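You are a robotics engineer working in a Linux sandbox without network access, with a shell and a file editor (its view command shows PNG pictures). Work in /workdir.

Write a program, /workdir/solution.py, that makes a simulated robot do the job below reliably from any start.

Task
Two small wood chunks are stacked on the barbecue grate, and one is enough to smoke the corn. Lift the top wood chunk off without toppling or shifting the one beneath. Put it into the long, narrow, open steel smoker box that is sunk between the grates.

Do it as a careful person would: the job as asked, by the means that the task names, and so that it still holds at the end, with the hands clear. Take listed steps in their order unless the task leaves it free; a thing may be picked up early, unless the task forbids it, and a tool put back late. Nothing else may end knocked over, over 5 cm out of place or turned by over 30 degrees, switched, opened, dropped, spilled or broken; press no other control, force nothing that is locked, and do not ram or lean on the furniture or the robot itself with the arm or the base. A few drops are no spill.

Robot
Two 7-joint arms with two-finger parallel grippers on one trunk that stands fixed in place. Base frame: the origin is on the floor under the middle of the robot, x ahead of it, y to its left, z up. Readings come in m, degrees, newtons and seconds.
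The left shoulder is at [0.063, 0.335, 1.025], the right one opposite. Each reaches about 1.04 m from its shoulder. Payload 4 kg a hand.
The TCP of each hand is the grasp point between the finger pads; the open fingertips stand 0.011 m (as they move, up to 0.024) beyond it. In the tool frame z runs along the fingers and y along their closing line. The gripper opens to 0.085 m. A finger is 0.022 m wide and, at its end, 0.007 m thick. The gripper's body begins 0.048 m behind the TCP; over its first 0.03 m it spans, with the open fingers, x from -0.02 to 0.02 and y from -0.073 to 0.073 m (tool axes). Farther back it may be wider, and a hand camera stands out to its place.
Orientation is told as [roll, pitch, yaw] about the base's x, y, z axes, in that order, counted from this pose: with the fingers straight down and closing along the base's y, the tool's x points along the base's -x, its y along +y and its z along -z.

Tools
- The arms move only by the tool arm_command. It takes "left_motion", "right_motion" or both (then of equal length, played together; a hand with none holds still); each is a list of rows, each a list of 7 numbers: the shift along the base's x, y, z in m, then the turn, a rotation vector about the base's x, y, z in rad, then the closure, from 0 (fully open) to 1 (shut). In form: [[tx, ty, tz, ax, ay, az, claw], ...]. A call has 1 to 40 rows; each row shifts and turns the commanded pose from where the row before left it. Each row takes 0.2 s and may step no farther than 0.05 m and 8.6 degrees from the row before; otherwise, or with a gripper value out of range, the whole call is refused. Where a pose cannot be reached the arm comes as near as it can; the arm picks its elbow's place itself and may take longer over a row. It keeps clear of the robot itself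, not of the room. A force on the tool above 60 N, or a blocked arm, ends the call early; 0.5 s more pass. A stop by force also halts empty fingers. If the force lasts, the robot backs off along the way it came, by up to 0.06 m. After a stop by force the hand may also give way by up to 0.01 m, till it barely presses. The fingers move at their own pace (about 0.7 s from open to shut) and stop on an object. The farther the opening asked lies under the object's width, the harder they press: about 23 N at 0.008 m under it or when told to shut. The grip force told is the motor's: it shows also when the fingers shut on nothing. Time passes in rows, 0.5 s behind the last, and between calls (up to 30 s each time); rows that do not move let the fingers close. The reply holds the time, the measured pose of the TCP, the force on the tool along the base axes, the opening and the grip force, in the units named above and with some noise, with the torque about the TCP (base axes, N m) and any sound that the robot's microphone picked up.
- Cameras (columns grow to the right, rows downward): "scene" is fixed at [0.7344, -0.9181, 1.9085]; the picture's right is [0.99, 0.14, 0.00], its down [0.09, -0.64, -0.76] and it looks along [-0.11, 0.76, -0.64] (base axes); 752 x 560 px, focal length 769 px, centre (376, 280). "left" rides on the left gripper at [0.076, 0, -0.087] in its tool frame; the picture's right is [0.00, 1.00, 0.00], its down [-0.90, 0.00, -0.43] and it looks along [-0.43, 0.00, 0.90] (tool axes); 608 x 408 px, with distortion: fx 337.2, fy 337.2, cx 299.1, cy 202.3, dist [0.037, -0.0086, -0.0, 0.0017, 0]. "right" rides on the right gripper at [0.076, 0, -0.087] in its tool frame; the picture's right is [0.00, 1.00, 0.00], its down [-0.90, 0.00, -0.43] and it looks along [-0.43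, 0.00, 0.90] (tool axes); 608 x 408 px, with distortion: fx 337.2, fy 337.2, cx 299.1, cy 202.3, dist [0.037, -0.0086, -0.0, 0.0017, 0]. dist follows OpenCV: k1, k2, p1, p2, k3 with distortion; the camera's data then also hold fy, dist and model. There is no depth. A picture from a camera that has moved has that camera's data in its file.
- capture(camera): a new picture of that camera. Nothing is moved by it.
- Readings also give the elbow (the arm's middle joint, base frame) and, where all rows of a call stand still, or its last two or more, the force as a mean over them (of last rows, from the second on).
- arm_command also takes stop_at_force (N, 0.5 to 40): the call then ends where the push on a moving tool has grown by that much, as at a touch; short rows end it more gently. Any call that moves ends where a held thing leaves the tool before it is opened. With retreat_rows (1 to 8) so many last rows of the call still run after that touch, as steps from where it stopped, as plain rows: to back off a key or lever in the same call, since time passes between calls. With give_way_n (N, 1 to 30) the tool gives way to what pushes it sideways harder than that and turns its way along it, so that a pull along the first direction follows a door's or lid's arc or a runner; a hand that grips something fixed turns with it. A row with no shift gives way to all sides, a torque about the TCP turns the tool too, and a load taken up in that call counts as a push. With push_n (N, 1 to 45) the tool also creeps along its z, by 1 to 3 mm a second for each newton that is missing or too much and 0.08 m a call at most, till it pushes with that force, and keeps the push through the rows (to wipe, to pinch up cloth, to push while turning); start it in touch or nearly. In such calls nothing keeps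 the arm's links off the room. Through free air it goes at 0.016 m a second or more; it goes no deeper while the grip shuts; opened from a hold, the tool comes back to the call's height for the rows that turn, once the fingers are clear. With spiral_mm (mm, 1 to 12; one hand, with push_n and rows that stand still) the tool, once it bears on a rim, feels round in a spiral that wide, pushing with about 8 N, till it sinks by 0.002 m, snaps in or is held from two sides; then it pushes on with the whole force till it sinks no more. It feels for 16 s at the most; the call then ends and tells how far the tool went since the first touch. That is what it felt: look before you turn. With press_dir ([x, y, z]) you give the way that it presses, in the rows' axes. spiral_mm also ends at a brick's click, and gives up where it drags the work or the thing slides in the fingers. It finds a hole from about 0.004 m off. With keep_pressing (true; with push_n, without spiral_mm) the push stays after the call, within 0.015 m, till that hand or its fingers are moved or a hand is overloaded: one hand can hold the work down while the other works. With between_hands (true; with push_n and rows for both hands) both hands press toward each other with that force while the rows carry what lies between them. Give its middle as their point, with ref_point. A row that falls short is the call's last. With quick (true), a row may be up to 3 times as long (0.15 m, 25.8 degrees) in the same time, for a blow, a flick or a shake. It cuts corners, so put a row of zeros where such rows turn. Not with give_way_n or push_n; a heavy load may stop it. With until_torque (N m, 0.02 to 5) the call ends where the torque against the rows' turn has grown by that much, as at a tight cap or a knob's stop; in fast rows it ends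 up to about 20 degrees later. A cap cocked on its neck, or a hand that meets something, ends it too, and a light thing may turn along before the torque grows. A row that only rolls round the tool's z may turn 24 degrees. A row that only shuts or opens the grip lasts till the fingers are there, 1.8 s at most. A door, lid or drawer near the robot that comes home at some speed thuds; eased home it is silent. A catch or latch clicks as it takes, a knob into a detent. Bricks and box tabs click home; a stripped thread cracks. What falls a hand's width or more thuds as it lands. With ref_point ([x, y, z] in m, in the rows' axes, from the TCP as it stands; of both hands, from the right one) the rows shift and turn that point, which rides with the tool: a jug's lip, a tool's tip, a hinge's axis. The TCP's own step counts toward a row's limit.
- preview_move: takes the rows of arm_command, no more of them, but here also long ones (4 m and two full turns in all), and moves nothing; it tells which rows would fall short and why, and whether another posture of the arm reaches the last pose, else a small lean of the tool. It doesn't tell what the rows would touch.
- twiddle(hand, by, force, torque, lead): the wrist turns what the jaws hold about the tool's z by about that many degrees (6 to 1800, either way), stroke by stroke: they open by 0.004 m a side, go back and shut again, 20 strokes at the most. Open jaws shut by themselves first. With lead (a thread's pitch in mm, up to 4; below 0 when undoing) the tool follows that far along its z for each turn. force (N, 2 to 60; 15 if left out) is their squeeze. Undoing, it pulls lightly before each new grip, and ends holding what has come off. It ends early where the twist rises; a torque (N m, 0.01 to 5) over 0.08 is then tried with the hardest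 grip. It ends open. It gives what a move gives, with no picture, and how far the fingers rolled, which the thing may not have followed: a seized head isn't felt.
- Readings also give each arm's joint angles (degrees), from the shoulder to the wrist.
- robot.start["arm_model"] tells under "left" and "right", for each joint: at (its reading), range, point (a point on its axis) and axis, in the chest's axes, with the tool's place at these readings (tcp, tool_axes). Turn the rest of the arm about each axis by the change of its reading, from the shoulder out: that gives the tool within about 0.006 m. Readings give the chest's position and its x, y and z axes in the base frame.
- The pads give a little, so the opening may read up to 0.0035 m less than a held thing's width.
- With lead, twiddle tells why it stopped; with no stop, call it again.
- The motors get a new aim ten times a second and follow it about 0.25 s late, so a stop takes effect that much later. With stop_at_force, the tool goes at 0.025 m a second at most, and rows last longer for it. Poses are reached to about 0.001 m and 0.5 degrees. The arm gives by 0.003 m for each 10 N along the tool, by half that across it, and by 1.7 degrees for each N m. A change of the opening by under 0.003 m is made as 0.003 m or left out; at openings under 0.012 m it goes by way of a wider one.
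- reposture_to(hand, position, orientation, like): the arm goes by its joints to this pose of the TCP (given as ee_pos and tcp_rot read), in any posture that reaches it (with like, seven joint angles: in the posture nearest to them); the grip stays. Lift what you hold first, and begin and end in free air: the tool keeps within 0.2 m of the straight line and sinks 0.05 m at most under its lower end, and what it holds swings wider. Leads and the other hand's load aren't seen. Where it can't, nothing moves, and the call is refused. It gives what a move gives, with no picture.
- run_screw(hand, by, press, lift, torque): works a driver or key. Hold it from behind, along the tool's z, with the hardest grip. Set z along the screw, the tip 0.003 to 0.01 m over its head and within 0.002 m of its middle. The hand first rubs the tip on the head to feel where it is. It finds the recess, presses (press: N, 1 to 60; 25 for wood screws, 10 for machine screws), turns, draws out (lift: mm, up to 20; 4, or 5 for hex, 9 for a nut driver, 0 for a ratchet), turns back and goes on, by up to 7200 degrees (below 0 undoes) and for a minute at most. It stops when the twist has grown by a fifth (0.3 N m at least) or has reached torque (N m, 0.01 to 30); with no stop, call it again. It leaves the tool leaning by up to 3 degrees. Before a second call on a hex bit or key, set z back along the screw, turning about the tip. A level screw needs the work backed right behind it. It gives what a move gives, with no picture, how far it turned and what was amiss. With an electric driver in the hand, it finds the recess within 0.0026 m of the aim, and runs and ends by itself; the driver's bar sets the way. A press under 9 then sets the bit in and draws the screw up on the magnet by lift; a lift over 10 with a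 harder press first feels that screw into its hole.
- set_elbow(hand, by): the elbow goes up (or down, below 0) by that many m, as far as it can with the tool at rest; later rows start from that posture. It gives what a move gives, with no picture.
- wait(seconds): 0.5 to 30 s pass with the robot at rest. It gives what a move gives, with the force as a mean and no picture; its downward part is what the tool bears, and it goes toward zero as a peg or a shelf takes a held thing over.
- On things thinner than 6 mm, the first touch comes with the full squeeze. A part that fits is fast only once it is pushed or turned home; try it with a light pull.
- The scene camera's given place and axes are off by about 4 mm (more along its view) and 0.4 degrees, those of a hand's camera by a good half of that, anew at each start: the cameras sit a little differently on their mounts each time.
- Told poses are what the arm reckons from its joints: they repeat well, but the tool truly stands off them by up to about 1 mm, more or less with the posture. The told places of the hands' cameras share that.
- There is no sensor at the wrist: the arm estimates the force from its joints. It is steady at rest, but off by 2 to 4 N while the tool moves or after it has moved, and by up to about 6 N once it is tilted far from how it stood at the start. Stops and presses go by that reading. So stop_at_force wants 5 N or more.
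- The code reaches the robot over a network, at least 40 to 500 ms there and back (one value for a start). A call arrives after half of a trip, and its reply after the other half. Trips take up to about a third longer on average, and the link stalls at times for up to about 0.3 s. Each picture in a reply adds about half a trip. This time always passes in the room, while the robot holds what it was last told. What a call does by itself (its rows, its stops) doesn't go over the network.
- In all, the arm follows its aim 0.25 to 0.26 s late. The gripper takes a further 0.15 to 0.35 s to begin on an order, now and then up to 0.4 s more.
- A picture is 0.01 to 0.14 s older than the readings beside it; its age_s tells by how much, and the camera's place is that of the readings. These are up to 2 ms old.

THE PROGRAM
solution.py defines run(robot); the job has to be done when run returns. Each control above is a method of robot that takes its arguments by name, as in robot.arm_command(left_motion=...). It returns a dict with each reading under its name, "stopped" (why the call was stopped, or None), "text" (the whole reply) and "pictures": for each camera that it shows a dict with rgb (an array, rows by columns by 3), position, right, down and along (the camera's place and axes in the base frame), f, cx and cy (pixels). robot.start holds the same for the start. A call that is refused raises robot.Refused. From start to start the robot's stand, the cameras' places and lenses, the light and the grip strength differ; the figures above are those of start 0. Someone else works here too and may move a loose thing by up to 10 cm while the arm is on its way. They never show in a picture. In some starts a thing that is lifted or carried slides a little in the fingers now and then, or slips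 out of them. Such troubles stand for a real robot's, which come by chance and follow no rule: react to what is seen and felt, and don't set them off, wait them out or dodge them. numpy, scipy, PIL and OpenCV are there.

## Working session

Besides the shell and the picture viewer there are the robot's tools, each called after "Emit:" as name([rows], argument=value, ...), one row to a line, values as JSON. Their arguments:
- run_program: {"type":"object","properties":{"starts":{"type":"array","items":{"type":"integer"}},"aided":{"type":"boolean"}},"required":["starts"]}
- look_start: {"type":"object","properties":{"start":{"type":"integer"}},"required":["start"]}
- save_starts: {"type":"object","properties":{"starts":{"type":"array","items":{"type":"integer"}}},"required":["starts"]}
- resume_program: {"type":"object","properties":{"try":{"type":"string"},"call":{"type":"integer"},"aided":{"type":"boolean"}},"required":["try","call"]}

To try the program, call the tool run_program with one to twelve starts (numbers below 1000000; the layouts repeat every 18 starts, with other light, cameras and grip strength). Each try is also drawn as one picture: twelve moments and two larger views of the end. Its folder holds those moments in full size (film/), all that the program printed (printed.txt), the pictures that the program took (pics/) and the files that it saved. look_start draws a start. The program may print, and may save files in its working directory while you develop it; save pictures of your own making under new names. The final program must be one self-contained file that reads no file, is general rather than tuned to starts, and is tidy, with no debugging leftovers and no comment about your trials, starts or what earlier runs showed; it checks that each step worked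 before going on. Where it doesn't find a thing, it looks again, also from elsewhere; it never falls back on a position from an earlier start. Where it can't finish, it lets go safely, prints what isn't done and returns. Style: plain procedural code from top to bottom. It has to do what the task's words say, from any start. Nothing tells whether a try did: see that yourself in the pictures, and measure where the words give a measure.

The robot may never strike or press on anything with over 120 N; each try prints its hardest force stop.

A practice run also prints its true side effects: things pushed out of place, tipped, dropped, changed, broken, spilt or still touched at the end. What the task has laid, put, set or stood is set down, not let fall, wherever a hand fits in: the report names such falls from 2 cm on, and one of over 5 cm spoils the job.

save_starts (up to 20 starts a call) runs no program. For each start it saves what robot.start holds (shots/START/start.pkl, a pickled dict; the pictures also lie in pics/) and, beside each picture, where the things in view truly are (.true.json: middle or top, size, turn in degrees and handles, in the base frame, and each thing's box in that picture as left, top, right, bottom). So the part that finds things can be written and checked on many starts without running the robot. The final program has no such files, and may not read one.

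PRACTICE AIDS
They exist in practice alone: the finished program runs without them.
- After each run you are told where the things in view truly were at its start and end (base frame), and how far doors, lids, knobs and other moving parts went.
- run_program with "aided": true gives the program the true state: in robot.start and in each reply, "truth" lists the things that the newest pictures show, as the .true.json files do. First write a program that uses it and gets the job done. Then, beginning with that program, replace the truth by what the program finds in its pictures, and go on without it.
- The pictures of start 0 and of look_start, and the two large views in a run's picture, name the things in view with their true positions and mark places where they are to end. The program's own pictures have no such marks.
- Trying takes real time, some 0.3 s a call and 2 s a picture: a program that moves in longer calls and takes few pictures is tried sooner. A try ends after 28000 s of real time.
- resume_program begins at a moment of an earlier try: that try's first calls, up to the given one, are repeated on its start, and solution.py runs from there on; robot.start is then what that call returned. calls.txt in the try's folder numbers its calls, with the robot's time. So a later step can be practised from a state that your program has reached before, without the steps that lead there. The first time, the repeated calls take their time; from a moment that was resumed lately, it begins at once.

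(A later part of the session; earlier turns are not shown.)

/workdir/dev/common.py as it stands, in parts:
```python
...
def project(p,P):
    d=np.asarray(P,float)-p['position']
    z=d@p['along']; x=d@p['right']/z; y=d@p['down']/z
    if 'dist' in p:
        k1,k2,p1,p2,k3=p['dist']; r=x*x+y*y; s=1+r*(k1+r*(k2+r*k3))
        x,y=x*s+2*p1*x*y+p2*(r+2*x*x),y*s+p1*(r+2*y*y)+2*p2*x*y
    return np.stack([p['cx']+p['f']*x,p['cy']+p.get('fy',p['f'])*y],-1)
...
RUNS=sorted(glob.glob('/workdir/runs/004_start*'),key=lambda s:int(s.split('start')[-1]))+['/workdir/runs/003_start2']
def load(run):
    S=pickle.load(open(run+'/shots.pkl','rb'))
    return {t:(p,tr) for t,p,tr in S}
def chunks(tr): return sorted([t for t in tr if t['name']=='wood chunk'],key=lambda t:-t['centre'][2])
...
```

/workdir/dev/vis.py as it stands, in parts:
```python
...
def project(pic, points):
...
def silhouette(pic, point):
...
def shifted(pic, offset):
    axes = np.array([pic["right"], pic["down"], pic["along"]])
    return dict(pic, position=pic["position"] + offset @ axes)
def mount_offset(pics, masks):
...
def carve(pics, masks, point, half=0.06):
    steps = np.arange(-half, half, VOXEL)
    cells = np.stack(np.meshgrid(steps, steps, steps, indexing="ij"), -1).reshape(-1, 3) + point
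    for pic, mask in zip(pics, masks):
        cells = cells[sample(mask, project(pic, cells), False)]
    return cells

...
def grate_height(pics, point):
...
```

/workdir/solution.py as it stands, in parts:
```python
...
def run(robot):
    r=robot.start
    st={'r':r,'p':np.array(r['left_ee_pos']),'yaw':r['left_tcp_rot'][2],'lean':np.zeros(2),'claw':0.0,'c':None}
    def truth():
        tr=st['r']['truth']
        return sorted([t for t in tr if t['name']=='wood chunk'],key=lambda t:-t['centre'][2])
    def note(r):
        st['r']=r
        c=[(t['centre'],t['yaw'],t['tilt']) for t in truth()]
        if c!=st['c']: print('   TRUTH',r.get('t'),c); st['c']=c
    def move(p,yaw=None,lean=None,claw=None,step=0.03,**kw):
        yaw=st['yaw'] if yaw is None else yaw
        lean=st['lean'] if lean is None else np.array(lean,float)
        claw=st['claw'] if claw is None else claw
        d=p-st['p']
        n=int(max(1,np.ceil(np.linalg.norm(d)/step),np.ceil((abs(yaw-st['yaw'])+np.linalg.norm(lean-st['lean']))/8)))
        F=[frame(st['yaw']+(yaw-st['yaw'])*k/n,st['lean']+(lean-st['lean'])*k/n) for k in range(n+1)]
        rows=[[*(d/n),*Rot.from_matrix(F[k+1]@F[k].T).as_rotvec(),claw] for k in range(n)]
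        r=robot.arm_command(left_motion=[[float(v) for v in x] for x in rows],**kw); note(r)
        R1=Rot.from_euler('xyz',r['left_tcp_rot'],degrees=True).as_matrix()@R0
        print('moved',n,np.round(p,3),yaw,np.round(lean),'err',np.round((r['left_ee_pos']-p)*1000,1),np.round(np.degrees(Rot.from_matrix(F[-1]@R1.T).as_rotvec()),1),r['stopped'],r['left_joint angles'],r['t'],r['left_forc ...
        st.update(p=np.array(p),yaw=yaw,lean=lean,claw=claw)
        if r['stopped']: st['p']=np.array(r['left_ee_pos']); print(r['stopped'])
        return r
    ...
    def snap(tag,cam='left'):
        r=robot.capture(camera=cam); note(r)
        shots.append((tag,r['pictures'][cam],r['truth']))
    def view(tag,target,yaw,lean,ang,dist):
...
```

```bash
cd /workdir/dev; cat > bx.py <<'E'
from common import RUNS,load,chunks,crop
from vis import *
def plan_view(pic, origin, axes, us, vs):
    u, v = np.meshgrid(us, vs, indexing="ij")
    uv = project(pic, origin + u[..., None]*axes[0] + v[..., None]*axes[1]).astype(np.float32)
    flat = cv2.remap(pic["rgb"].astype(np.float32).mean(2), uv[..., 0], uv[..., 1], cv2.INTER_LINEAR)
    u, v = uv[..., 0], uv[..., 1]
    seen = (u > 1) & (v > 1) & (u < 606) & (v < 406)
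    seen &= (v < 240) | (np.abs(u - pic["cx"]) < 100)
    return np.log(flat+12), seen
def bar_pattern(pic, origin):
    steps=np.arange(-0.1,0.1,0.001)
    grey,seen=plan_view(pic,origin,np.eye(3),steps,steps)
    detail=np.tanh((grey-cv2.blur(grey,(17,17)))/0.2)*seen*np.outer(*[np.hanning(len(steps))]*2)
    power=np.abs(np.fft.fft2(detail,(1024,1024)))
    fx,fy=np.meshgrid(*[np.fft.fftfreq(1024,0.001)]*2,indexing='ij')
    f=np.hypot(fx,fy); power[(f<30)|(f>110)|(fy<0)]=0
    k=np.argmax(power); w=np.array([fx.flat[k],fy.flat[k],0])
    return w/np.linalg.norm(w),1/np.linalg.norm(w)
rows=[]
for r in RUNS[:6]:
    D=load(r); c=np.array(chunks(D['s0'][1])[0]['centre']); o=np.array([c[0],c[1],0.934]); row=[]
    for t in ('over','high','box'):
        p=D[t][0]
        across,pitch=bar_pattern(p,o); along=np.cross(across,[0,0,1])
        print(r[-7:],t,across.round(3),round(pitch*1000,1))
        us=np.arange(-0.16,0.2,0.002); vs=np.arange(-0.4,0.3,0.001)
        g,seen=plan_view(p,o,[along,across],us,vs)
        d=np.tanh((g-cv2.blur(g,(int(pitch*1000),1)))/0.15)
        z=d*np.exp(2j*np.pi*vs/pitch)
        a=np.abs(ndimage.gaussian_filter(z,(4,0.6*pitch*1000)))
        im=np.vstack([(g-2.5)/3*255*seen,np.clip(a*2/1.2,0,1)*255*seen])
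        row.append(cv2.resize(im,(350,360),interpolation=cv2.INTER_AREA))
    rows.append(np.hstack(row))
cv2.imwrite('/tmp/c.png',np.hstack([np.vstack(rows[:3]),np.vstack(rows[3:])]).clip(0,255).astype(np.uint8))
E
python bx.py
```

```text
_start0 over [-0.02  1.    0.  ] 20.9
_start0 high [0. 1. 0.] 21.3
_start0 box [0. 1. 0.] 21.3
_start3 over [-0.02  1.    0.  ] 20.9
_start3 high [0. 1. 0.] 21.3
_start3 box [0.021 1.    0.   ] 21.3
_start4 over [0. 1. 0.] 20.9
_start4 high [0. 1. 0.] 20.9
_start4 box [0.021 1.    0.   ] 21.3
_start5 over [0. 1. 0.] 21.3
_start5 high [0. 1. 0.] 21.3
_start5 box [0.021 1.    0.   ] 21.3
_start6 over [0. 1. 0.] 20.5
_start6 high [0. 1. 0.] 20.9
_start6 box [0.02 1.   0.  ] 20.9
_start7 over [0. 1. 0.] 21.3
_start7 high [0. 1. 0.] 21.8
_start7 box [0. 1. 0.] 21.8
```

View /tmp/c.png

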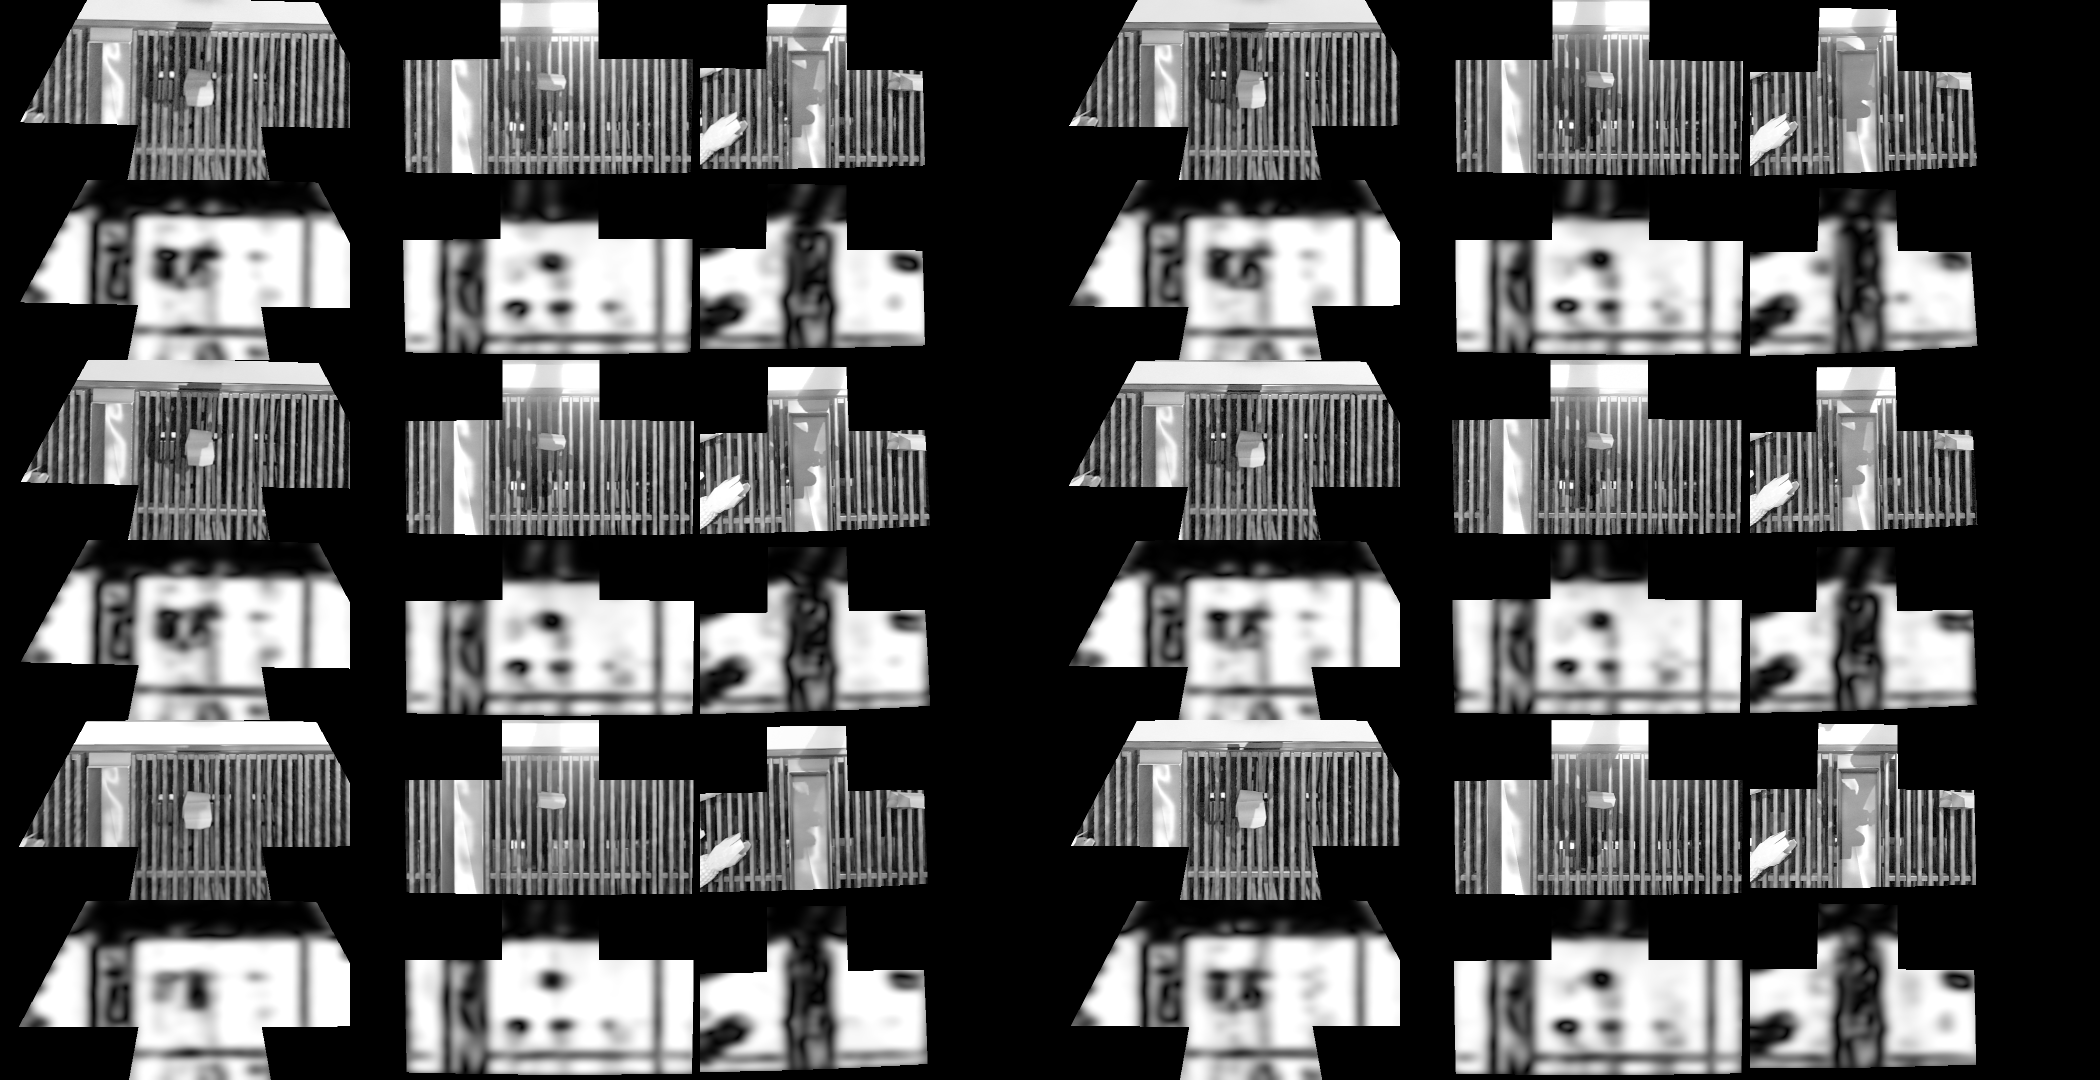

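```bash
cd /workdir/dev; cat > ev2.py <<'E'
from common import *
from vis import *
tab=[];ims=[]
for r in RUNS:
    D=load(r); c0=np.array(chunks(D['s0'][1])[0]['centre']); c=c0-[0,0,.01]+np.random.randn(3)*.004
    pics=[D[t][0] for t in ['s0','s1','s2','s3','s4']]
    masks=[silhouette(p,c)[0] for p in pics]
    off,res=mount_offset(pics,masks); P=[shifted(p,off) for p in pics]
    H=carve(P,masks,c); g,_=grate_height(P,c); H=H[H[:,2]>g]
    top=np.percentile(H[:,2],99.5); seam=(top+g)/2
    U=H[H[:,2]>seam+0.004]
    m=U.mean(0); w,V=np.linalg.eigh(np.cov((U-m)[:,:2].T)); a=np.r_[V[:,1]*np.sign(V[1,1]),0]
    s=(U-m)@a
    # ridge slope
    bins=np.arange(-0.015,0.0151,0.003); hz=[np.percentile(U[np.abs(s-b)<0.0015,2],97) for b in bins]
    ridge=np.degrees(np.arctan(np.polyfit(bins,hz,1)[0]))
    # min width
    T=np.arange(-20,20.1,1); W=[]
    for t in np.radians(T):
        d=(U-m)@(a*np.cos(t)+np.array([0,0,np.sin(t)])); W.append(np.percentile(d,99.5)-np.percentile(d,.5))
    rect=cv2.minAreaRect((U[:,:2]*1000).astype(np.float32))
    cov=[]
    for p,mk in list(zip(P,masks))+[(shifted(D[t][0],off),silhouette(D[t][0],c)[0]) for t in ('above','around')]:
        uv=project(p,H); im=np.zeros(mk.shape,np.uint8); cv2.fillConvexPoly(im,cv2.convexHull(np.rint(uv).astype(np.int32)),1); im=im>0
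        cov.append((im&mk).sum()/(im|mk).sum())
    row=[top*1000,g*1000,np.degrees(np.arctan2(a[1],a[0])),ridge,T[np.argmin(W)],min(W)*1000,*((m-c0)*1000)]
    tab.append(row); print(r[-7:],np.round(row,1),np.round(np.ravel(rect[1:2])),round(rect[2],1),np.round(cov,2))
    im=np.zeros((80,160))
    Q=np.rint((H-c0)*1000).astype(int)
    np.add.at(im,(np.clip(25-Q[:,2],0,79),np.clip(40+Q[:,1],0,159)),6); np.add.at(im,(np.clip(25-Q[:,2],0,79),np.clip(120+Q[:,0],0,159)),4)
    ims.append(cv2.resize(im.clip(0,255),None,fx=2.5,fy=2.5,interpolation=cv2.INTER_NEAREST))
print(np.mean(tab,0).round(1),np.std(tab,0).round(1))
cv2.imwrite('/tmp/c.png',np.vstack([np.hstack(ims[i:i+4]) for i in (0,4,8)]).astype(np.uint8))
E
python ev2.py
```

```text
_start0 [ 9.902e+02  9.352e+02  8.910e+01 -3.600e+00 -2.000e+01  4.610e+01
 -4.000e-01 -4.000e-01  4.400e+00] [50. 27.] 90.0 [0.97 0.96 0.96 0.96 0.95 0.88 0.83]
_start3 [ 9.862e+02  9.312e+02  8.930e+01 -1.600e+00 -1.800e+01  4.630e+01
  1.500e+00  7.000e-01  3.000e-01] [51. 28.] 85.9 [0.93 0.97 0.95 0.96 0.94 0.88 0.83]
_start4 [986.2 932.2  87.9  -2.9 -20.   46.1   1.6  -1.1   1.1] [49. 28.] 86.3 [0.97 0.95 0.95 0.94 0.96 0.85 0.81]
_start5 [ 9.871e+02  9.311e+02  8.890e+01 -1.000e+00 -2.000e+01  4.670e+01
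  4.000e-01 -1.000e-01  1.300e+00] [51. 28.] 85.4 [0.95 0.96 0.95 0.96 0.96 0.84 0.82]
_start6 [ 9.852e+02  9.312e+02  8.820e+01 -4.500e+00 -1.800e+01  4.500e+01
  1.500e+00 -7.000e-01 -5.000e-01] [49. 27.] 85.2 [0.94 0.97 0.96 0.95 0.95 0.84 0.75]
_start7 [ 9.913e+02  9.353e+02  8.850e+01 -3.000e-01 -2.000e+01  4.680e+01
 -1.400e+00  1.200e+00  5.500e+00] [50. 29.] 86.1 [0.91 0.95 0.94 0.95 0.94 0.86 0.84]
_start8 [ 9.86e+02  9.32e+02  8.89e+01 -2.50e+00 -2.00e+01  4.58e+01  1.60e+00
 -7.00e-01  1.00e-01] [51. 28.] 86.9 [0.97 0.97 0.96 0.93 0.96 0.88 0.83]
_start9 [ 9.844e+02  9.314e+02  8.820e+01 -5.000e-01 -2.000e+01  4.480e+01
  9.000e-01 -1.000e+00 -6.000e-01] [49. 27.] 86.2 [0.96 0.95 0.96 0.96 0.95 0.82 0.78]
start10 [ 9.828e+02  9.288e+02  8.770e+01 -4.000e+00 -2.000e+01  4.580e+01
  1.300e+00  3.000e-01 -2.900e+00] [50. 28.] 86.2 [0.96 0.95 0.96 0.94 0.96 0.85 0.8 ]
start11 [ 9.859e+02  9.319e+02  8.910e+01 -4.000e+00 -2.000e+01  4.530e+01
 -1.000e-01 -5.000e-01  8.000e-01] [49. 27.] 87.1 [0.97 0.95 0.95 0.97 0.95 0.81 0.71]
start12 [ 9.872e+02  9.332e+02  8.800e+01 -3.600e+00 -2.000e+01  4.610e+01
  3.000e-01 -1.500e+00  1.600e+00] [50. 28.] 86.2 [0.94 0.96 0.96 0.95 0.96 0.85 0.82]
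start13 [ 9.89e+02  9.34e+02  8.96e+01 -9.00e-01 -2.00e+01  4.58e+01  0.00e+00
  1.40e+00  3.00e+00] [50. 28.] 86.8 [0.95 0.95 0.93 0.96 0.93 0.82 0.75]
_start2 [987.1 932.1  88.3  -3.5 -20.   46.   -1.1  -1.7   1.1] [49. 27.] 85.2 [0.97 0.96 0.95 0.95 0.95 0.86 0.8 ]
[ 9.868e+02  9.323e+02  8.860e+01 -2.500e+00 -1.970e+01  4.590e+01
  5.000e-01 -3.000e-01  1.200e+00] [2.2 1.7 0.6 1.4 0.7 0.6 1.  0.9 2.1]
```

View /tmp/c.png

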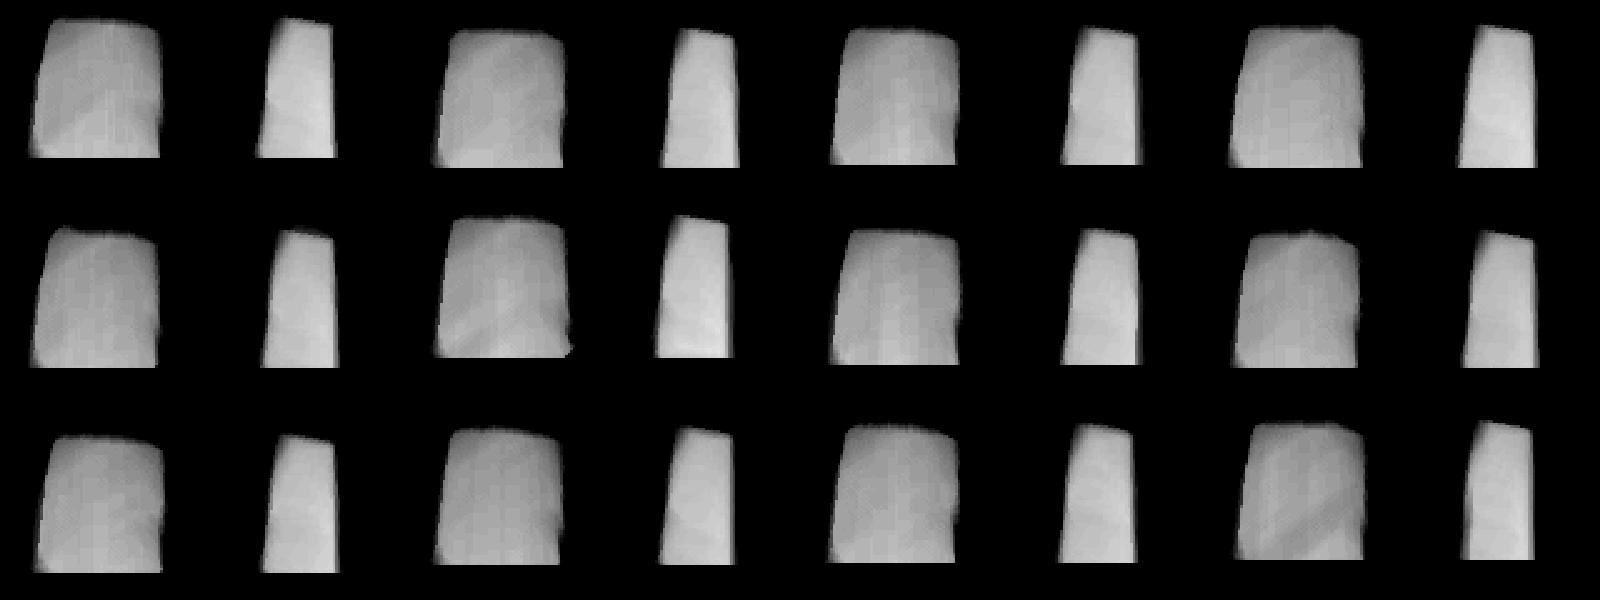

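```bash
cd /workdir/dev; cp ../solution.py aided_collect.py; cat > main.py <<'E'
"""Lift the top wood chunk off the stack and set it down in the smoker box.

The left arm does the job with its hand camera. Lengths are in metres, angles in degrees.
A hand orientation is a yaw and a lean: the horizontal vector toward which the hand's body tips.
"""
import itertools

import cv2
import numpy as np
from numpy.linalg import norm
from scipy import ndimage
from scipy.optimize import least_squares
from scipy.spatial.transform import Rotation

UP = np.array([0.0, 0.0, 1.0])
MM = 0.001

# The robot.
SHOULDER = np.array([0.063, 0.335, 1.025])
FINGERS_DOWN = np.diag([-1.0, 1.0, -1.0])
CAMERA = np.array([0.076, 0.0, -0.087])
WRIST_TO_TCP = 0.31
WRIST_REACH = 0.705
FULL_OPENING = 0.085
TIP_LENGTH = 0.022
FINGER_HALF_WIDTH = 0.011

# Where the search sweeps: ahead of the arm, at worktop height.
SEARCH_AIMS = [np.array([0.7, y, 0.95]) for y in (0.1, 0.35, -0.15)]
# Views, each as yaw, lean, angle between the line of sight and the fingers, and distance.
WIDE_VIEWS = [(0, (-12, 14), 25, 0.33), (0, (-22, 0), 25, 0.33), (0, (-12, -14), 25, 0.33)]
BOX_VIEW = (0, (-12, 0), 25, 0.33)
CLOSE_VIEWS = [(0, (-35, 0), 38, 0.22), (50, (-25, -12), 36, 0.22), (90, (-20, -12), 36, 0.22),
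               (180, (-25, 0), 28, 0.22), (250, (-18, 22), 36, 0.22)]

CAMERA_UP_ROLL = 22      # tips the hand so that its camera rides high and looks straight down
STACK_HEIGHT = 0.042     # wood that stands higher than this is two chunks
END_CLEARANCE = 0.105    # from the box's near end to where the chunk goes
ATTEMPTS = 6


class Unfinished(Exception):
    """The job can't be carried on; the message tells why."""


# ---------------------------------------------------------------- moving the arm

def tipping(lean):
    lean = np.asarray(lean, float)
    return Rotation.from_rotvec(np.cross(UP, np.insert(lean, 2, 0, axis=-1)), degrees=True)


def tool_axes(yaw, lean):
    return (tipping(lean) * Rotation.from_euler("z", yaw, degrees=True)).as_matrix() @ FINGERS_DOWN


def note_reading(arm, reading, yaw_about):
    """Keep the measured pose, with the yaw unwrapped to lie near yaw_about."""
    turned = Rotation.from_euler("xyz", reading["left_tcp_rot"], degrees=True)
    body = turned.apply(UP)
    lean = body[:2] / max(norm(body[:2]), 1e-9) * np.degrees(np.arccos(min(body[2], 1.0)))
    yaw = (tipping(lean).inv() * turned).as_rotvec(degrees=True)[2]
    arm.update(position=np.array(reading["left_ee_pos"], float), lean=lean,
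               yaw=yaw_about + (yaw - yaw_about + 180) % 360 - 180,
               width=reading["left_width"], squeeze=reading["left_finger_force"])


def move(arm, position, yaw=None, lean=None, step=0.03, **stops):
    """Go straight to a pose. Tells whether the hand went all the way without a stop."""
    shift = position - arm["position"]
    turn = 0.0 if yaw is None else yaw - arm["yaw"]
    bend = np.zeros(2) if lean is None else lean - arm["lean"]
    count = int(np.ceil(max(1, norm(shift) / step, (abs(turn) + norm(bend)) / 8)))
    yaws = arm["yaw"] + np.linspace(0, turn, count + 1)
    axes = [tool_axes(y, arm["lean"] + b) for y, b in zip(yaws, np.linspace((0, 0), bend, count + 1))]
    claw = 1 - arm["opening"] / FULL_OPENING
    rows = [np.r_[shift / count, Rotation.from_matrix(after @ before.T).as_rotvec(), claw].tolist()
            for before, after in zip(axes, axes[1:])]
    for first in range(0, count, 20):
        reading = arm["robot"].arm_command(left_motion=rows[first:first + 20], **stops)
        note_reading(arm, reading, yaws[first:first + 21].mean())
        if reading["stopped"]:
            return False
    return True


def set_opening(arm, opening):
    arm["opening"] = float(np.clip(opening, 0, FULL_OPENING))
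    move(arm, arm["position"])


def holding(arm):
    return arm["width"] > arm["opening"] + 0.004 and arm["squeeze"] > 5


def in_reach(position, fingers):
    return norm(position - WRIST_TO_TCP * fingers - SHOULDER, axis=-1) < WRIST_REACH


def snapshot(arm):
    return arm["robot"].capture(camera="left")["pictures"]["left"]


def look(arm, target, view):
    """Take a picture of target, leaning the hand toward the shoulder as far as reach needs."""
    yaw, lean, angle, distance = view
    sight = CAMERA + distance * np.array([-np.sin(np.radians(angle)), 0, np.cos(np.radians(angle))])
    homeward = (SHOULDER - target)[:2] / norm((SHOULDER - target)[:2])
    for extra in range(25):
        leaned = lean + extra * homeward
        axes = tool_axes(yaw, leaned)
        position = target - axes @ sight
        if in_reach(position, axes[:, 2]):
            break
    if not move(arm, position, yaw, leaned):
        raise Unfinished("the arm was stopped on its way to a viewpoint")
    return snapshot(arm)


def hand_orientations(position, closing):
    """Reachable orientations whose jaws close along a line, as (cost, yaw, lean), best of each way round."""
    leans = np.array([p for p in itertools.product(range(-32, 33), repeat=2) if norm(p) <= 32], float)
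    tips = tipping(leans)
    reachable = in_reach(position, tips.apply(-UP))
    found = []
    for line in (closing, -closing):
        x, y, z = tips.inv().apply(line).T
        heading = np.arctan2(-x, y)
        yaws = (np.degrees(heading) + 45) % 360 - 45
        rolls = leans[:, 0] * np.cos(heading) + leans[:, 1] * np.sin(heading)
        costs = np.hypot(3 * np.degrees(np.arcsin(z)), rolls - CAMERA_UP_ROLL)
        costs[~reachable | (yaws < -15) | (yaws > 285) | (rolls < -15)] = np.inf
        best = np.argmin(costs)
        if np.isfinite(costs[best]):
            found.append((costs[best], yaws[best], leans[best]))
    return sorted(found, key=lambda option: option[0])


# ---------------------------------------------------------------- pictures

def project(pic, points):
    offsets = np.asarray(points, float) - pic["position"]
    depth = np.maximum(offsets @ pic["along"], MM)
    x = np.clip(offsets @ pic["right"] / depth, -1.5, 1.5)
    y = np.clip(offsets @ pic["down"] / depth, -1.5, 1.5)
    k1, k2, p1, p2, k3 = pic.get("dist", np.zeros(5))
    rr = x * x + y * y
    gain = 1 + rr * (k1 + rr * (k2 + rr * k3))
    u = x * gain + 2 * p1 * x * y + p2 * (rr + 2 * x * x)
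    v = y * gain + p1 * (rr + 2 * y * y) + 2 * p2 * x * y
    return np.stack([pic["cx"] + pic["f"] * u, pic["cy"] + pic.get("fy", pic["f"]) * v], -1)


def rays(pic, pixels):
    lens = np.array([[pic["f"], 0, pic["cx"]], [0, pic.get("fy", pic["f"]), pic["cy"]], [0, 0, 1]])
    distortion = np.asarray(pic.get("dist", np.zeros(5)), float)
    flat = cv2.undistortPoints(np.asarray(pixels, float).reshape(-1, 1, 2), lens, distortion)[:, 0]
    directions = flat[:, :1] * pic["right"] + flat[:, 1:] * pic["down"] + pic["along"]
    return directions / norm(directions, axis=1, keepdims=True)


def disc(radius):
    size = 2 * max(1, int(round(radius))) + 1
    return cv2.getStructuringElement(cv2.MORPH_ELLIPSE, (size, size))


def morph(mask, operation, radius):
    return cv2.morphologyEx(mask.astype(np.uint8), operation, disc(radius)) > 0


def tints(pic):
    """Per pixel: red over blue and red over green, both free of the colour cast, and the red level."""
    rgb = cv2.GaussianBlur(pic["rgb"].astype(np.float32), (0, 0), 0.8)
    log = np.log(rgb + 12)
    plain = (rgb.mean(2) > 35) & (rgb.mean(2) < 170)
    warm, red = log[..., 0] - log[..., 2], log[..., 0] - log[..., 1]
    return warm - np.median(warm[plain]), red - np.median(red[plain]), rgb[..., 0]


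def plan_view(pic, origin, axes, firsts, seconds):
    """Log brightness on a level grid around origin, and where neither frame nor fingers hide it."""
    grid = origin + firsts[:, None, None] * axes[0] + seconds[None, :, None] * axes[1]
    u, v = np.moveaxis(project(pic, grid).astype(np.float32), -1, 0)
    grey = cv2.remap(pic["rgb"].astype(np.float32).mean(2), u, v, cv2.INTER_LINEAR)
    height, width = pic["rgb"].shape[:2]
    seen = (u > 1) & (v > 1) & (u < width - 2) & (v < height - 2)
    seen &= (v < pic["cy"] + 0.11 * pic["f"]) | (np.abs(u - pic["cx"]) < 0.3 * pic["f"])
    return np.log(grey + 12), seen


def grate_detail(pic, origin):
    steps = np.arange(-0.09, 0.09, MM)
    grey, seen = plan_view(pic, origin, np.eye(3), steps, steps)
    return np.tanh((grey - cv2.blur(grey, (17, 17))) / 0.2) * seen


def grate_height(pics, point):
    """The level under point at which the bars of all pictures fall on one another."""
    drops = np.arange(-0.01, 0.06, MM)
    scores = []
    for drop in drops:
        layers = np.array([grate_detail(pic, point - drop * UP) for pic in pics])
        scores.append(np.sum(layers.sum(0) ** 2) / (np.sum(layers ** 2) + 1))
    return point[2] - drops[np.argmax(scores)]


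# ---------------------------------------------------------------- finding wood

def wood_blobs(pic):
    """Line of sight and angular size of each wood-coloured patch."""
    warm, red, light = tints(pic)
    mask = morph((warm > 0.2) & (red > 0.12) & (light > 50), cv2.MORPH_OPEN, 3)
    _, _, stats, centres = cv2.connectedComponentsWithStats(morph(mask, cv2.MORPH_CLOSE, 4).astype(np.uint8))
    return [(rays(pic, centre)[0], np.sqrt(area) / pic["f"])
            for centre, area in zip(centres[1:], stats[1:, cv2.CC_STAT_AREA]) if area > 150]


def wood_points(pics):
    """Places of the chunk-sized wood that all pictures agree on, the largest first."""
    eyes = np.array([pic["position"] for pic in pics])
    found = []
    for blobs in itertools.product(*map(wood_blobs, pics)):
        across = np.array([np.eye(3) - np.outer(ray, ray) for ray, _ in blobs])
        point = np.linalg.lstsq(across.sum(0), np.einsum("kij,kj->i", across, eyes), rcond=None)[0]
        miss = norm(np.einsum("kij,kj->ki", across, point - eyes), axis=1).max()
        ranges = np.array([(point - eye) @ ray for eye, (ray, _) in zip(eyes, blobs)])
        sizes = ranges * [size for _, size in blobs]
        if miss < 0.008 and ranges.max() < 0.7 and 0.012 < sizes.min() and sizes.max() < 0.08:
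            found.append((sizes.mean(), point))
    return [point for _, point in sorted(found, key=lambda item: -item[0])]


def search(arm, aims, wanted=lambda point: True):
    """Look at one aim after another till wanted wood shows. Gives its place, or None, and the pictures."""
    set_opening(arm, FULL_OPENING)
    for aim in aims:
        pics = [look(arm, aim, view) for view in WIDE_VIEWS]
        for point in filter(wanted, wood_points(pics)):
            return point, pics
    return None, pics


def silhouette(pic, point):
    """Outline of the wood near point, sunlit faces included, and the part that is surely wood."""
    warm, red, light = tints(pic)
    per_mm = pic["f"] / norm(point - pic["position"]) * MM
    rows, columns = np.indices(light.shape)
    u, v = project(pic, point)
    away = np.hypot(columns - u, rows - v) / per_mm
    if not (away < 25).any():
        return np.zeros((2, *light.shape), bool)
    pale = light > max(160, 0.78 * np.percentile(light[away < 25], 90))
    pale &= morph(morph(pale, cv2.MORPH_OPEN, 4 * per_mm), cv2.MORPH_DILATE, 2 * per_mm)
    loose = ((warm > 0.2) & (red > 0.03)) | pale
    glow = light < 0.55 * cv2.dilate(light, disc(4))
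    mask = morph(loose & ~glow, cv2.MORPH_CLOSE, 5) & morph(loose, cv2.MORPH_CLOSE, 1)
    mask = morph(ndimage.binary_fill_holes(mask), cv2.MORPH_OPEN, 2.5 * per_mm)
    core = morph((warm > 0.27) & (red > 0.08) & mask, cv2.MORPH_OPEN, 1.5 * per_mm) & (away < 50)
    labels = ndimage.label(mask)[0]
    mask &= np.isin(labels, labels[core | (pale & (away < 20))])
    return morph(mask, cv2.MORPH_CLOSE, 7 * per_mm), core


def remounted(pic, offset):
    return dict(pic, position=pic["position"] + offset @ np.array([pic["right"], pic["down"], pic["along"]]))


def mount_offset(pics, masks, point):
    """The camera's shift on its mount that makes each pair of outlines share its tangent planes."""
    rims = [rays(pic, cv2.convexHull(cv2.findNonZero(mask.astype(np.uint8)))) for pic, mask in zip(pics, masks)]

    def misses(offset):
        eyes = [remounted(pic, offset)["position"] for pic in pics]
        gaps = []
        for i, j in itertools.combinations(range(len(pics)), 2):
            base = (eyes[j] - eyes[i]) / norm(eyes[j] - eyes[i])
            side = np.cross(base, point - eyes[i])
            lever = norm(side)
            ahead = np.cross(side, base)
            one, other = (np.arctan2(rims[k] @ side, rims[k] @ ahead) for k in (i, j))
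            gaps += [(one.min() - other.min()) * lever, (one.max() - other.max()) * lever]
        return np.r_[np.array(gaps) / 0.0007, offset / [0.003, 0.003, 0.006]]

    return least_squares(misses, np.zeros(3), loss="cauchy", x_scale=MM).x


def carve(pics, masks, point):
    """The millimetre cells around point that lie within every outline."""
    steps = np.arange(-0.06, 0.06, MM)
    cells = point + np.stack(np.meshgrid(steps, steps, steps), -1).reshape(-1, 3)
    for pic, mask in zip(pics, masks):
        u, v = np.rint(project(pic, cells)).astype(int).T
        inside = (u >= 0) & (v >= 0) & (u < mask.shape[1]) & (v < mask.shape[0])
        cells = cells[inside & mask[v * inside, u * inside]]
    return cells


def shows(pic, wood):
    """Whether a picture shows the wood where it was measured."""
    pic = remounted(pic, wood["offset"])
    mask, core = silhouette(pic, wood["point"])
    expected = np.zeros(mask.shape, np.uint8)
    cv2.fillConvexPoly(expected, cv2.convexHull(np.rint(project(pic, wood["cells"])).astype(np.int32)), 1)
    return core.any() and expected[core].mean() > 0.9 and mask[expected > 0].mean() > 0.6


def measure(arm, point):
    """The wood's shape from close views all round, or None if they disagree."""
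    pics = [look(arm, point, view) for view in CLOSE_VIEWS]
    masks = [silhouette(pic, point)[0] for pic in pics]
    if not all(mask.any() for mask in masks):
        return None
    offset = mount_offset(pics, masks, point)
    true_pics = [remounted(pic, offset) for pic in pics]
    grate = grate_height(true_pics, point)
    cells = carve(true_pics, masks, point)
    wood = dict(point=point, offset=offset, grate=grate, cells=cells[cells[:, 2] > grate])
    return wood if len(wood["cells"]) > 5000 and all(shows(pic, wood) for pic in pics) else None


# ---------------------------------------------------------------- finding the box

def bar_pattern(pic, origin):
    """The direction across the grate's bars, to the left, and their pitch."""
    detail = grate_detail(pic, origin)
    window = np.hanning(len(detail))
    power = np.abs(np.fft.rfft2(detail * np.outer(window, window), (2048, 2048)))
    fx, fy = np.meshgrid(np.fft.fftfreq(2048, MM), np.fft.rfftfreq(2048, MM), indexing="ij")
    peak = np.argmax(power * (np.hypot(fx, fy) > 30) * (np.hypot(fx, fy) < 110))
    wave = np.array([fx.flat[peak], fy.flat[peak], 0])
    return wave / norm(wave), 1 / norm(wave)


def box_in(pic, origin):
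    """The longest strip with bars on both sides and neither bars nor slots in it, or None."""
    across, pitch = bar_pattern(pic, origin)
    along = np.cross(across, UP)
    lengthwise, sideways = np.arange(-0.25, 0.25, MM), np.arange(-0.4, 0.4, MM)
    grey, seen = plan_view(pic, origin, (along, across), lengthwise, sideways)
    ripple = np.tanh((grey - cv2.blur(grey, (int(pitch / MM), 1))) / 0.15)
    bars = np.abs(ndimage.gaussian_filter(ripple * np.exp(2j * np.pi * sideways / pitch), (8, 0.6 * pitch / MM))) > 0.33
    slots = grey < cv2.blur(grey, (1, 25)) - 0.25
    runs = ndimage.find_objects(ndimage.label(~bars | ~seen, [[0, 0, 0], [1, 1, 1], [0, 0, 0]])[0])
    gaps = np.array([(rows.start, (run.start + run.stop) / 2, run.stop - run.start, slots[rows, run].mean())
                     for rows, run in runs if 60 < run.stop - run.start < 140 and seen[rows, run].all()])
    strips = [gaps[np.abs(gaps[:, 1] - middle) < 10] for middle in np.unique(gaps[:, 1])] if len(gaps) else []
    strips = [strip for strip in strips if len(strip) > 110 and strip[:, 3].mean() < 0.05]
    if not strips:
        return None
    strip = max(strips, key=len)
    _, middle, width, _ = np.median(strip, axis=0)
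    end = origin + lengthwise[int(strip[0, 0])] * along + sideways[int(middle)] * across
    return dict(end=end, along=along, across=across, width=width * MM)


def find_box(arm, origin):
    """Look for the box round origin, a point on the grate, and confirm it from in line with it."""
    for aside in (0, -0.2, 0.2, 0):
        aim = origin + [0, aside, 0]
        glimpse = box_in(look(arm, aim, BOX_VIEW), aim)
        if glimpse:
            aim = glimpse["end"] + END_CLEARANCE * glimpse["along"]
            box = box_in(look(arm, aim, BOX_VIEW), aim)
            if box and abs((box["end"] - glimpse["end"]) @ box["across"]) < 0.025:
                return box
    raise Unfinished("the smoker box was not found")


def in_box(box, point):
    offset = point - box["end"]
    return offset @ box["along"] > 0 and abs(offset @ box["across"]) < box["width"] / 2 and offset[2] < -0.008


# ---------------------------------------------------------------- taking the chunk

def split(wood, lower):
    """The cells of the chunk to take, those of the chunk to leave, and the level that the first rests on."""
    cells = wood["cells"]
    top = np.percentile(cells[:, 2], 99.5)
    if top - wood["grate"] > STACK_HEIGHT:
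        seam = (top + wood["grate"]) / 2
        return cells[cells[:, 2] > seam], cells[cells[:, 2] <= seam], seam
    if lower is None:
        raise Unfinished("the wood on the grate is not a stack of two chunks")
    footprint = cv2.convexHull((lower[:, :2] / MM).astype(np.float32))
    apart = [cv2.pointPolygonTest(footprint, tuple(cell), True) < -2 for cell in cells[:, :2] / MM]
    return cells[apart], lower, wood["grate"]


def closing_lines(chunk):
    """Lines to close the jaws along: square to the chunk's ends, and across it."""
    middle = chunk.mean(0)
    short, long = np.insert(np.linalg.eigh(np.cov(chunk[:, :2].T))[1].T, 2, 0, axis=1)
    levels = np.linspace(*np.percentile(chunk[:, 2], [15, 80]), 8)
    halfway = [np.percentile((chunk[np.abs(chunk[:, 2] - level) < MM] - middle) @ long, [2, 98]).mean()
               for level in levels]
    ends = long - np.clip(np.polyfit(levels, halfway, 1)[0], -0.25, 0.25) * UP
    return ends / norm(ends), short


def plan_grip(chunk, lower, level):
    """A grip with the fingertips above level and clear of the lower chunk, or None."""
    middle = chunk.mean(0)
    plans = []
    for penalty, line in zip((0, 40), closing_lines(chunk)):
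        low, high = np.percentile((chunk - middle) @ line, [2, 98])
        for (cost, yaw, lean), play in itertools.product(hand_orientations(middle + 0.016 * UP, line), (0.03, 0.014)):
            axes = tool_axes(yaw, lean)
            opening = min(high - low + play, FULL_OPENING)
            droop = FINGER_HALF_WIDTH * abs(axes[2, 0]) + opening / 2 * norm(np.cross(axes[:, 1], line))
            depth = (level + 0.006 + droop - middle[2]) / axes[2, 2] - TIP_LENGTH
            position = middle + (low + high) / 2 * line + depth * axes[:, 2]
            x, y, z = ((lower - position) @ axes).T
            touched = (np.abs(x) < FINGER_HALF_WIDTH + 0.004) & (np.abs(y) < opening / 2 + 0.012) & (z < TIP_LENGTH)
            if touched.sum() < 50 and high - low < FULL_OPENING - 0.01:
                plans.append(dict(cost=cost + penalty - 300 * play, position=position, yaw=yaw, lean=lean,
                                  width=high - low, opening=opening, chunk=(chunk - position) @ axes))
    return min(plans, key=lambda plan: plan["cost"], default=None)


def take(arm, wood, grip):
    """Close on the chunk if it still lies as measured. Tells whether it is held; if not, the hand is clear."""
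    ready = grip["position"] - 0.06 * tool_axes(grip["yaw"], grip["lean"])[:, 2]
    if not move(arm, ready, grip["yaw"], grip["lean"]) or not shows(snapshot(arm), wood):
        return False
    set_opening(arm, grip["opening"])
    arrived = (move(arm, grip["position"], grip["yaw"], grip["lean"], step=0.005, stop_at_force=10)
               and move(arm, grip["position"]) and norm(arm["position"] - grip["position"]) < 0.003)
    if arrived and shows(snapshot(arm), wood):
        for opening in np.arange(grip["width"] + 0.008, grip["width"] - 0.012, -0.0045):
            set_opening(arm, opening)
        set_opening(arm, arm["width"] - 0.014)
        if holding(arm):
            return True
        set_opening(arm, grip["opening"])
    move(arm, ready, step=0.01)
    return False


# ---------------------------------------------------------------- putting it down

def let_go(arm):
    set_opening(arm, arm["width"] + 0.02)
    move(arm, arm["position"])
    move(arm, arm["position"] + 0.08 * UP, step=0.01)


def lower_to_touch(arm, depth):
    """Sink slowly by at most depth. Tells whether the held chunk came to rest on something."""
    return not move(arm, arm["position"] - depth * UP, step=0.002, stop_at_force=7) and holding(arm)


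def put_in_box(arm, grip, box):
    """Lift the held chunk off, carry it low over the grate and lower it till it rests on the box's floor.

    Returns early if the chunk leaves the fingers.
    """
    lifted = arm["position"] + 0.022 * UP
    move(arm, lifted, step=0.005)
    for farther in (0, 0.03, 0.06):
        spot = box["end"] + (END_CLEARANCE + farther) * box["along"]
        options = hand_orientations(spot - 0.015 * UP, box["along"])
        if not options:
            break
        _, yaw, lean = options[0]
        load = grip["chunk"] @ tool_axes(yaw, lean).T
        over = spot - np.r_[load.mean(0)[:2], load[:, 2].min() - 0.015]
        halfway = np.r_[(arm["position"] + over)[:2] / 2, max(lifted[2], over[2])]
        for position in (halfway, over):
            if holding(arm):
                move(arm, position, yaw, lean, step=0.015)
        if not holding(arm):
            return
        if norm(arm["position"] - over) < 0.01:
            touched = lower_to_touch(arm, 0.08)
            if not holding(arm) or (touched and over[2] - arm["position"][2] > 0.04):
                return
            move(arm, over, step=0.01)
    raise Unfinished("the chunk could not be lowered to the floor of the box")


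def give_up(arm):
    """Set a held chunk down on what lies under it, and draw the hand back."""
    if holding(arm):
        lower_to_touch(arm, 0.1)
    let_go(arm)


# ---------------------------------------------------------------- the job

def do_job(arm):
    point, pics = search(arm, SEARCH_AIMS * 2)
    if point is None:
        raise Unfinished("no wood chunks were found")
    box = find_box(arm, np.r_[point[:2], grate_height(pics, point)])
    spot = box["end"] + END_CLEARANCE * box["along"]
    lower = None

    for _ in range(ATTEMPTS):
        wood = measure(arm, np.r_[point[:2], max(point[2], spot[2] + 0.028)])
        if wood:
            box["end"][2] = wood["grate"]
            chunk, rest, level = split(wood, lower)
            grip = plan_grip(chunk, rest, level) if len(chunk) > 5000 else None
            if grip and take(arm, wood, grip):
                lower = rest
                put_in_box(arm, grip, box)
                let_go(arm)

        if lower is None:
            point, _ = search(arm, [point] + SEARCH_AIMS * 2)
            if point is None:
                raise Unfinished("the wood chunks are no longer to be seen")
            continue
        base = lower.mean(0)
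        point, pics = search(arm, [(base + spot) / 2, spot, base], lambda p: norm((p - base)[:2]) > 0.03)
        if point is None:
            point = base
        elif in_box(box, point):
            return base, pics
    raise Unfinished("the chunk could not be taken and carried over")


def run(robot):
    arm = dict(robot=robot, opening=FULL_OPENING)
    note_reading(arm, robot.start, 0)
    try:
        base, pics = do_job(arm)
    except (Unfinished, robot.Refused) as reason:
        give_up(arm)
        print(f"Not done: the top chunk is not known to be in the smoker box, as {reason}.")
        return

    def at_base(point):
        return norm((point - base)[:2]) < 0.015

    if any(map(at_base, wood_points(pics))) or search(arm, [base], at_base)[0] is not None:
        print("Done: the top chunk lies in the smoker box, and the lower one is where it was.")
    else:
        print("The top chunk lies in the smoker box, but the lower one was not seen in its place.")
E
cat > tail.py <<'E'


# ---- development logging
import pickle as _pk
_LOG = []; _PICS = []
def _fmt(v):
    if isinstance(v, dict):
        return '{' + ' '.join(f'{k}={_fmt(x)}' for k, x in v.items() if k not in ('robot', 'rgb')) + '}' if 'rgb' not in v else 'pic'
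    if isinstance(v, np.ndarray):
        return str(np.round(v, 4).tolist()) if v.size <= 6 else f'arr{v.shape}'
    if isinstance(v, (list, tuple)):
        return '(' + ','.join(_fmt(x) for x in v) + ')'
    if isinstance(v, float):
        return f'{v:.4g}'
    return str(v)
def _wrap(name):
    f = globals()[name]
    def g(*a, **k):
        r = f(*a, **k); _LOG.append(f'{name} -> {_fmt(r)}'); return r
    globals()[name] = g
for _n in 'wood_points grate_height box_in measure shows split closing_lines plan_grip take lower_to_touch'.split():
    _wrap(_n)
_snap = snapshot
def snapshot(arm):
    p = _snap(arm); _PICS.append(p); _LOG.append(f'pic {len(_PICS) - 1}'); return p
_note = note_reading
def note_reading(arm, r, y):
    _note(arm, r, y)
    _LOG.append(f"  t{r['t']} {_fmt(arm)} F{r['left_force']} J{r['left_joint angles']}" + (f" STOP {r['stopped']}" if r['stopped'] else ''))
_run = run
def run(robot):
    try:
        _run(robot)
    finally:
        open('log.txt', 'w').write('\n'.join(_LOG) + '\n'); _pk.dump(_PICS, open('pics.pkl', 'wb'))
E
cat > t1.py <<'E'
from common import RUNS,load,chunks
import main as m, numpy as np, time
np.set_printoptions(precision=4,suppress=True)
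for r in RUNS:
    D=load(r); c0=np.array(chunks(D['s0'][1])[0]['centre']); t0=time.time()
    bx=np.array([t for t in D['over'][1] if t['name']=='smoker box'][0]['centre'])
    pts=m.wood_points([D[t][0] for t in ('over','high','s1')])
    o=np.r_[c0[:2],0.934]
    B=[m.box_in(D[t][0],o if t!='box' else np.r_[bx[0]-0.14,bx[1],0.934]) for t in ('over','high','box')]
    it=iter([D[t][0] for t in ['s0','s1','s2','s3','s4']]); m.look=lambda *a: next(it)
    w=m.measure(None,c0-[0,0,.012]); ch,lo,lv=m.split(w,None); g=m.plan_grip(ch,lo,lv)
    print(r[-7:],[(p-c0).round(3) for p in pts],[b and (((b['end']-bx)[:2]+[.246,0]).round(3),round(b['width'],3)) for b in B])
    print('    ',g and ((g['position']-c0),round(g['yaw'],1),g['lean'],round(g['width'],4),round(g['opening'],3)),[m.shows(D[t][0],w) for t in ('above','around')],m.hand_orientations(np.r_[bx[0]-.141,bx[1],.919],np.array([1.,0,0]))[:1],round(time.time()-t0,1))
E
python t1.py
```

```text
_start0 [array([ 0.003, -0.002, -0.019])] [None, (array([0.052, 0.009]), np.float64(0.095)), None]
     (array([-0.0078,  0.0017,  0.0199]), np.float64(179.9), array([-22.,   5.]), np.float64(0.045), np.float64(0.075)) [np.True_, np.True_] [(np.float64(19.02021174496998), np.float64(91.54171109292554), array([-6., 30.]))] 3.6
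_start3 [array([ 0.003, -0.   , -0.023])] [(array([0.01, 0.01]), np.float64(0.087)), None, None]
     (array([-0.0057,  0.0024,  0.0156]), np.float64(179.6), array([-22.,   4.]), np.float64(0.0447), np.float64(0.075)) [np.True_, np.True_] [(np.float64(19.02021174496998), np.float64(91.54171109292554), array([-6., 30.]))] 3.5
_start4 [array([ 0.002, -0.003, -0.015])] [(array([0.013, 0.005]), np.float64(0.09)), None, None]
     (array([-0.0056,  0.0006,  0.0165]), np.float64(178.3), array([-22.,   4.]), np.float64(0.0446), np.float64(0.075)) [np.True_, np.True_] [(np.float64(7.57059440838299), np.float64(90.24774499287454), array([-1., 29.]))] 3.4
_start5 [array([-0.   , -0.   , -0.018])] [None, None, (array([0.039, 0.003]), np.float64(0.067))]
     (array([-0.0068,  0.0023,  0.016 ]), np.float64(179.6), array([-22.,   6.]), np.float64(0.0454), np.float64(0.075)) [np.True_, np.True_] [(np.float64(29.844860923758937), np.float64(92.58891115995687), array([-10.,  30.]))] 3.4
_start6 [array([ 0.001, -0.001, -0.017])] [(array([0.012, 0.014]), np.float64(0.086)), None, None]
     (array([-0.0069,  0.0015,  0.0169]), np.float64(179.2), array([-22.,   5.]), np.float64(0.043), np.float64(0.073)) [np.True_, np.True_] [(np.float64(19.02021174496998), np.float64(91.54171109292554), array([-6., 30.]))] 3.5Traceback (most recent call last):
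  File "/workdir/dev/t1.py", line 11, in <module>
    w=m.measure(None,c0-[0,0,.012]); ch,lo,lv=m.split(w,None); g=m.plan_grip(ch,lo,lv)
                                              ~~~~~~~^^^^^^^^
  File "/workdir/dev/main.py", line 378, in split
    cells = wood["cells"]
            ~~~~^^^^^^^^^
TypeError: 'NoneType' object is not subscriptable
```

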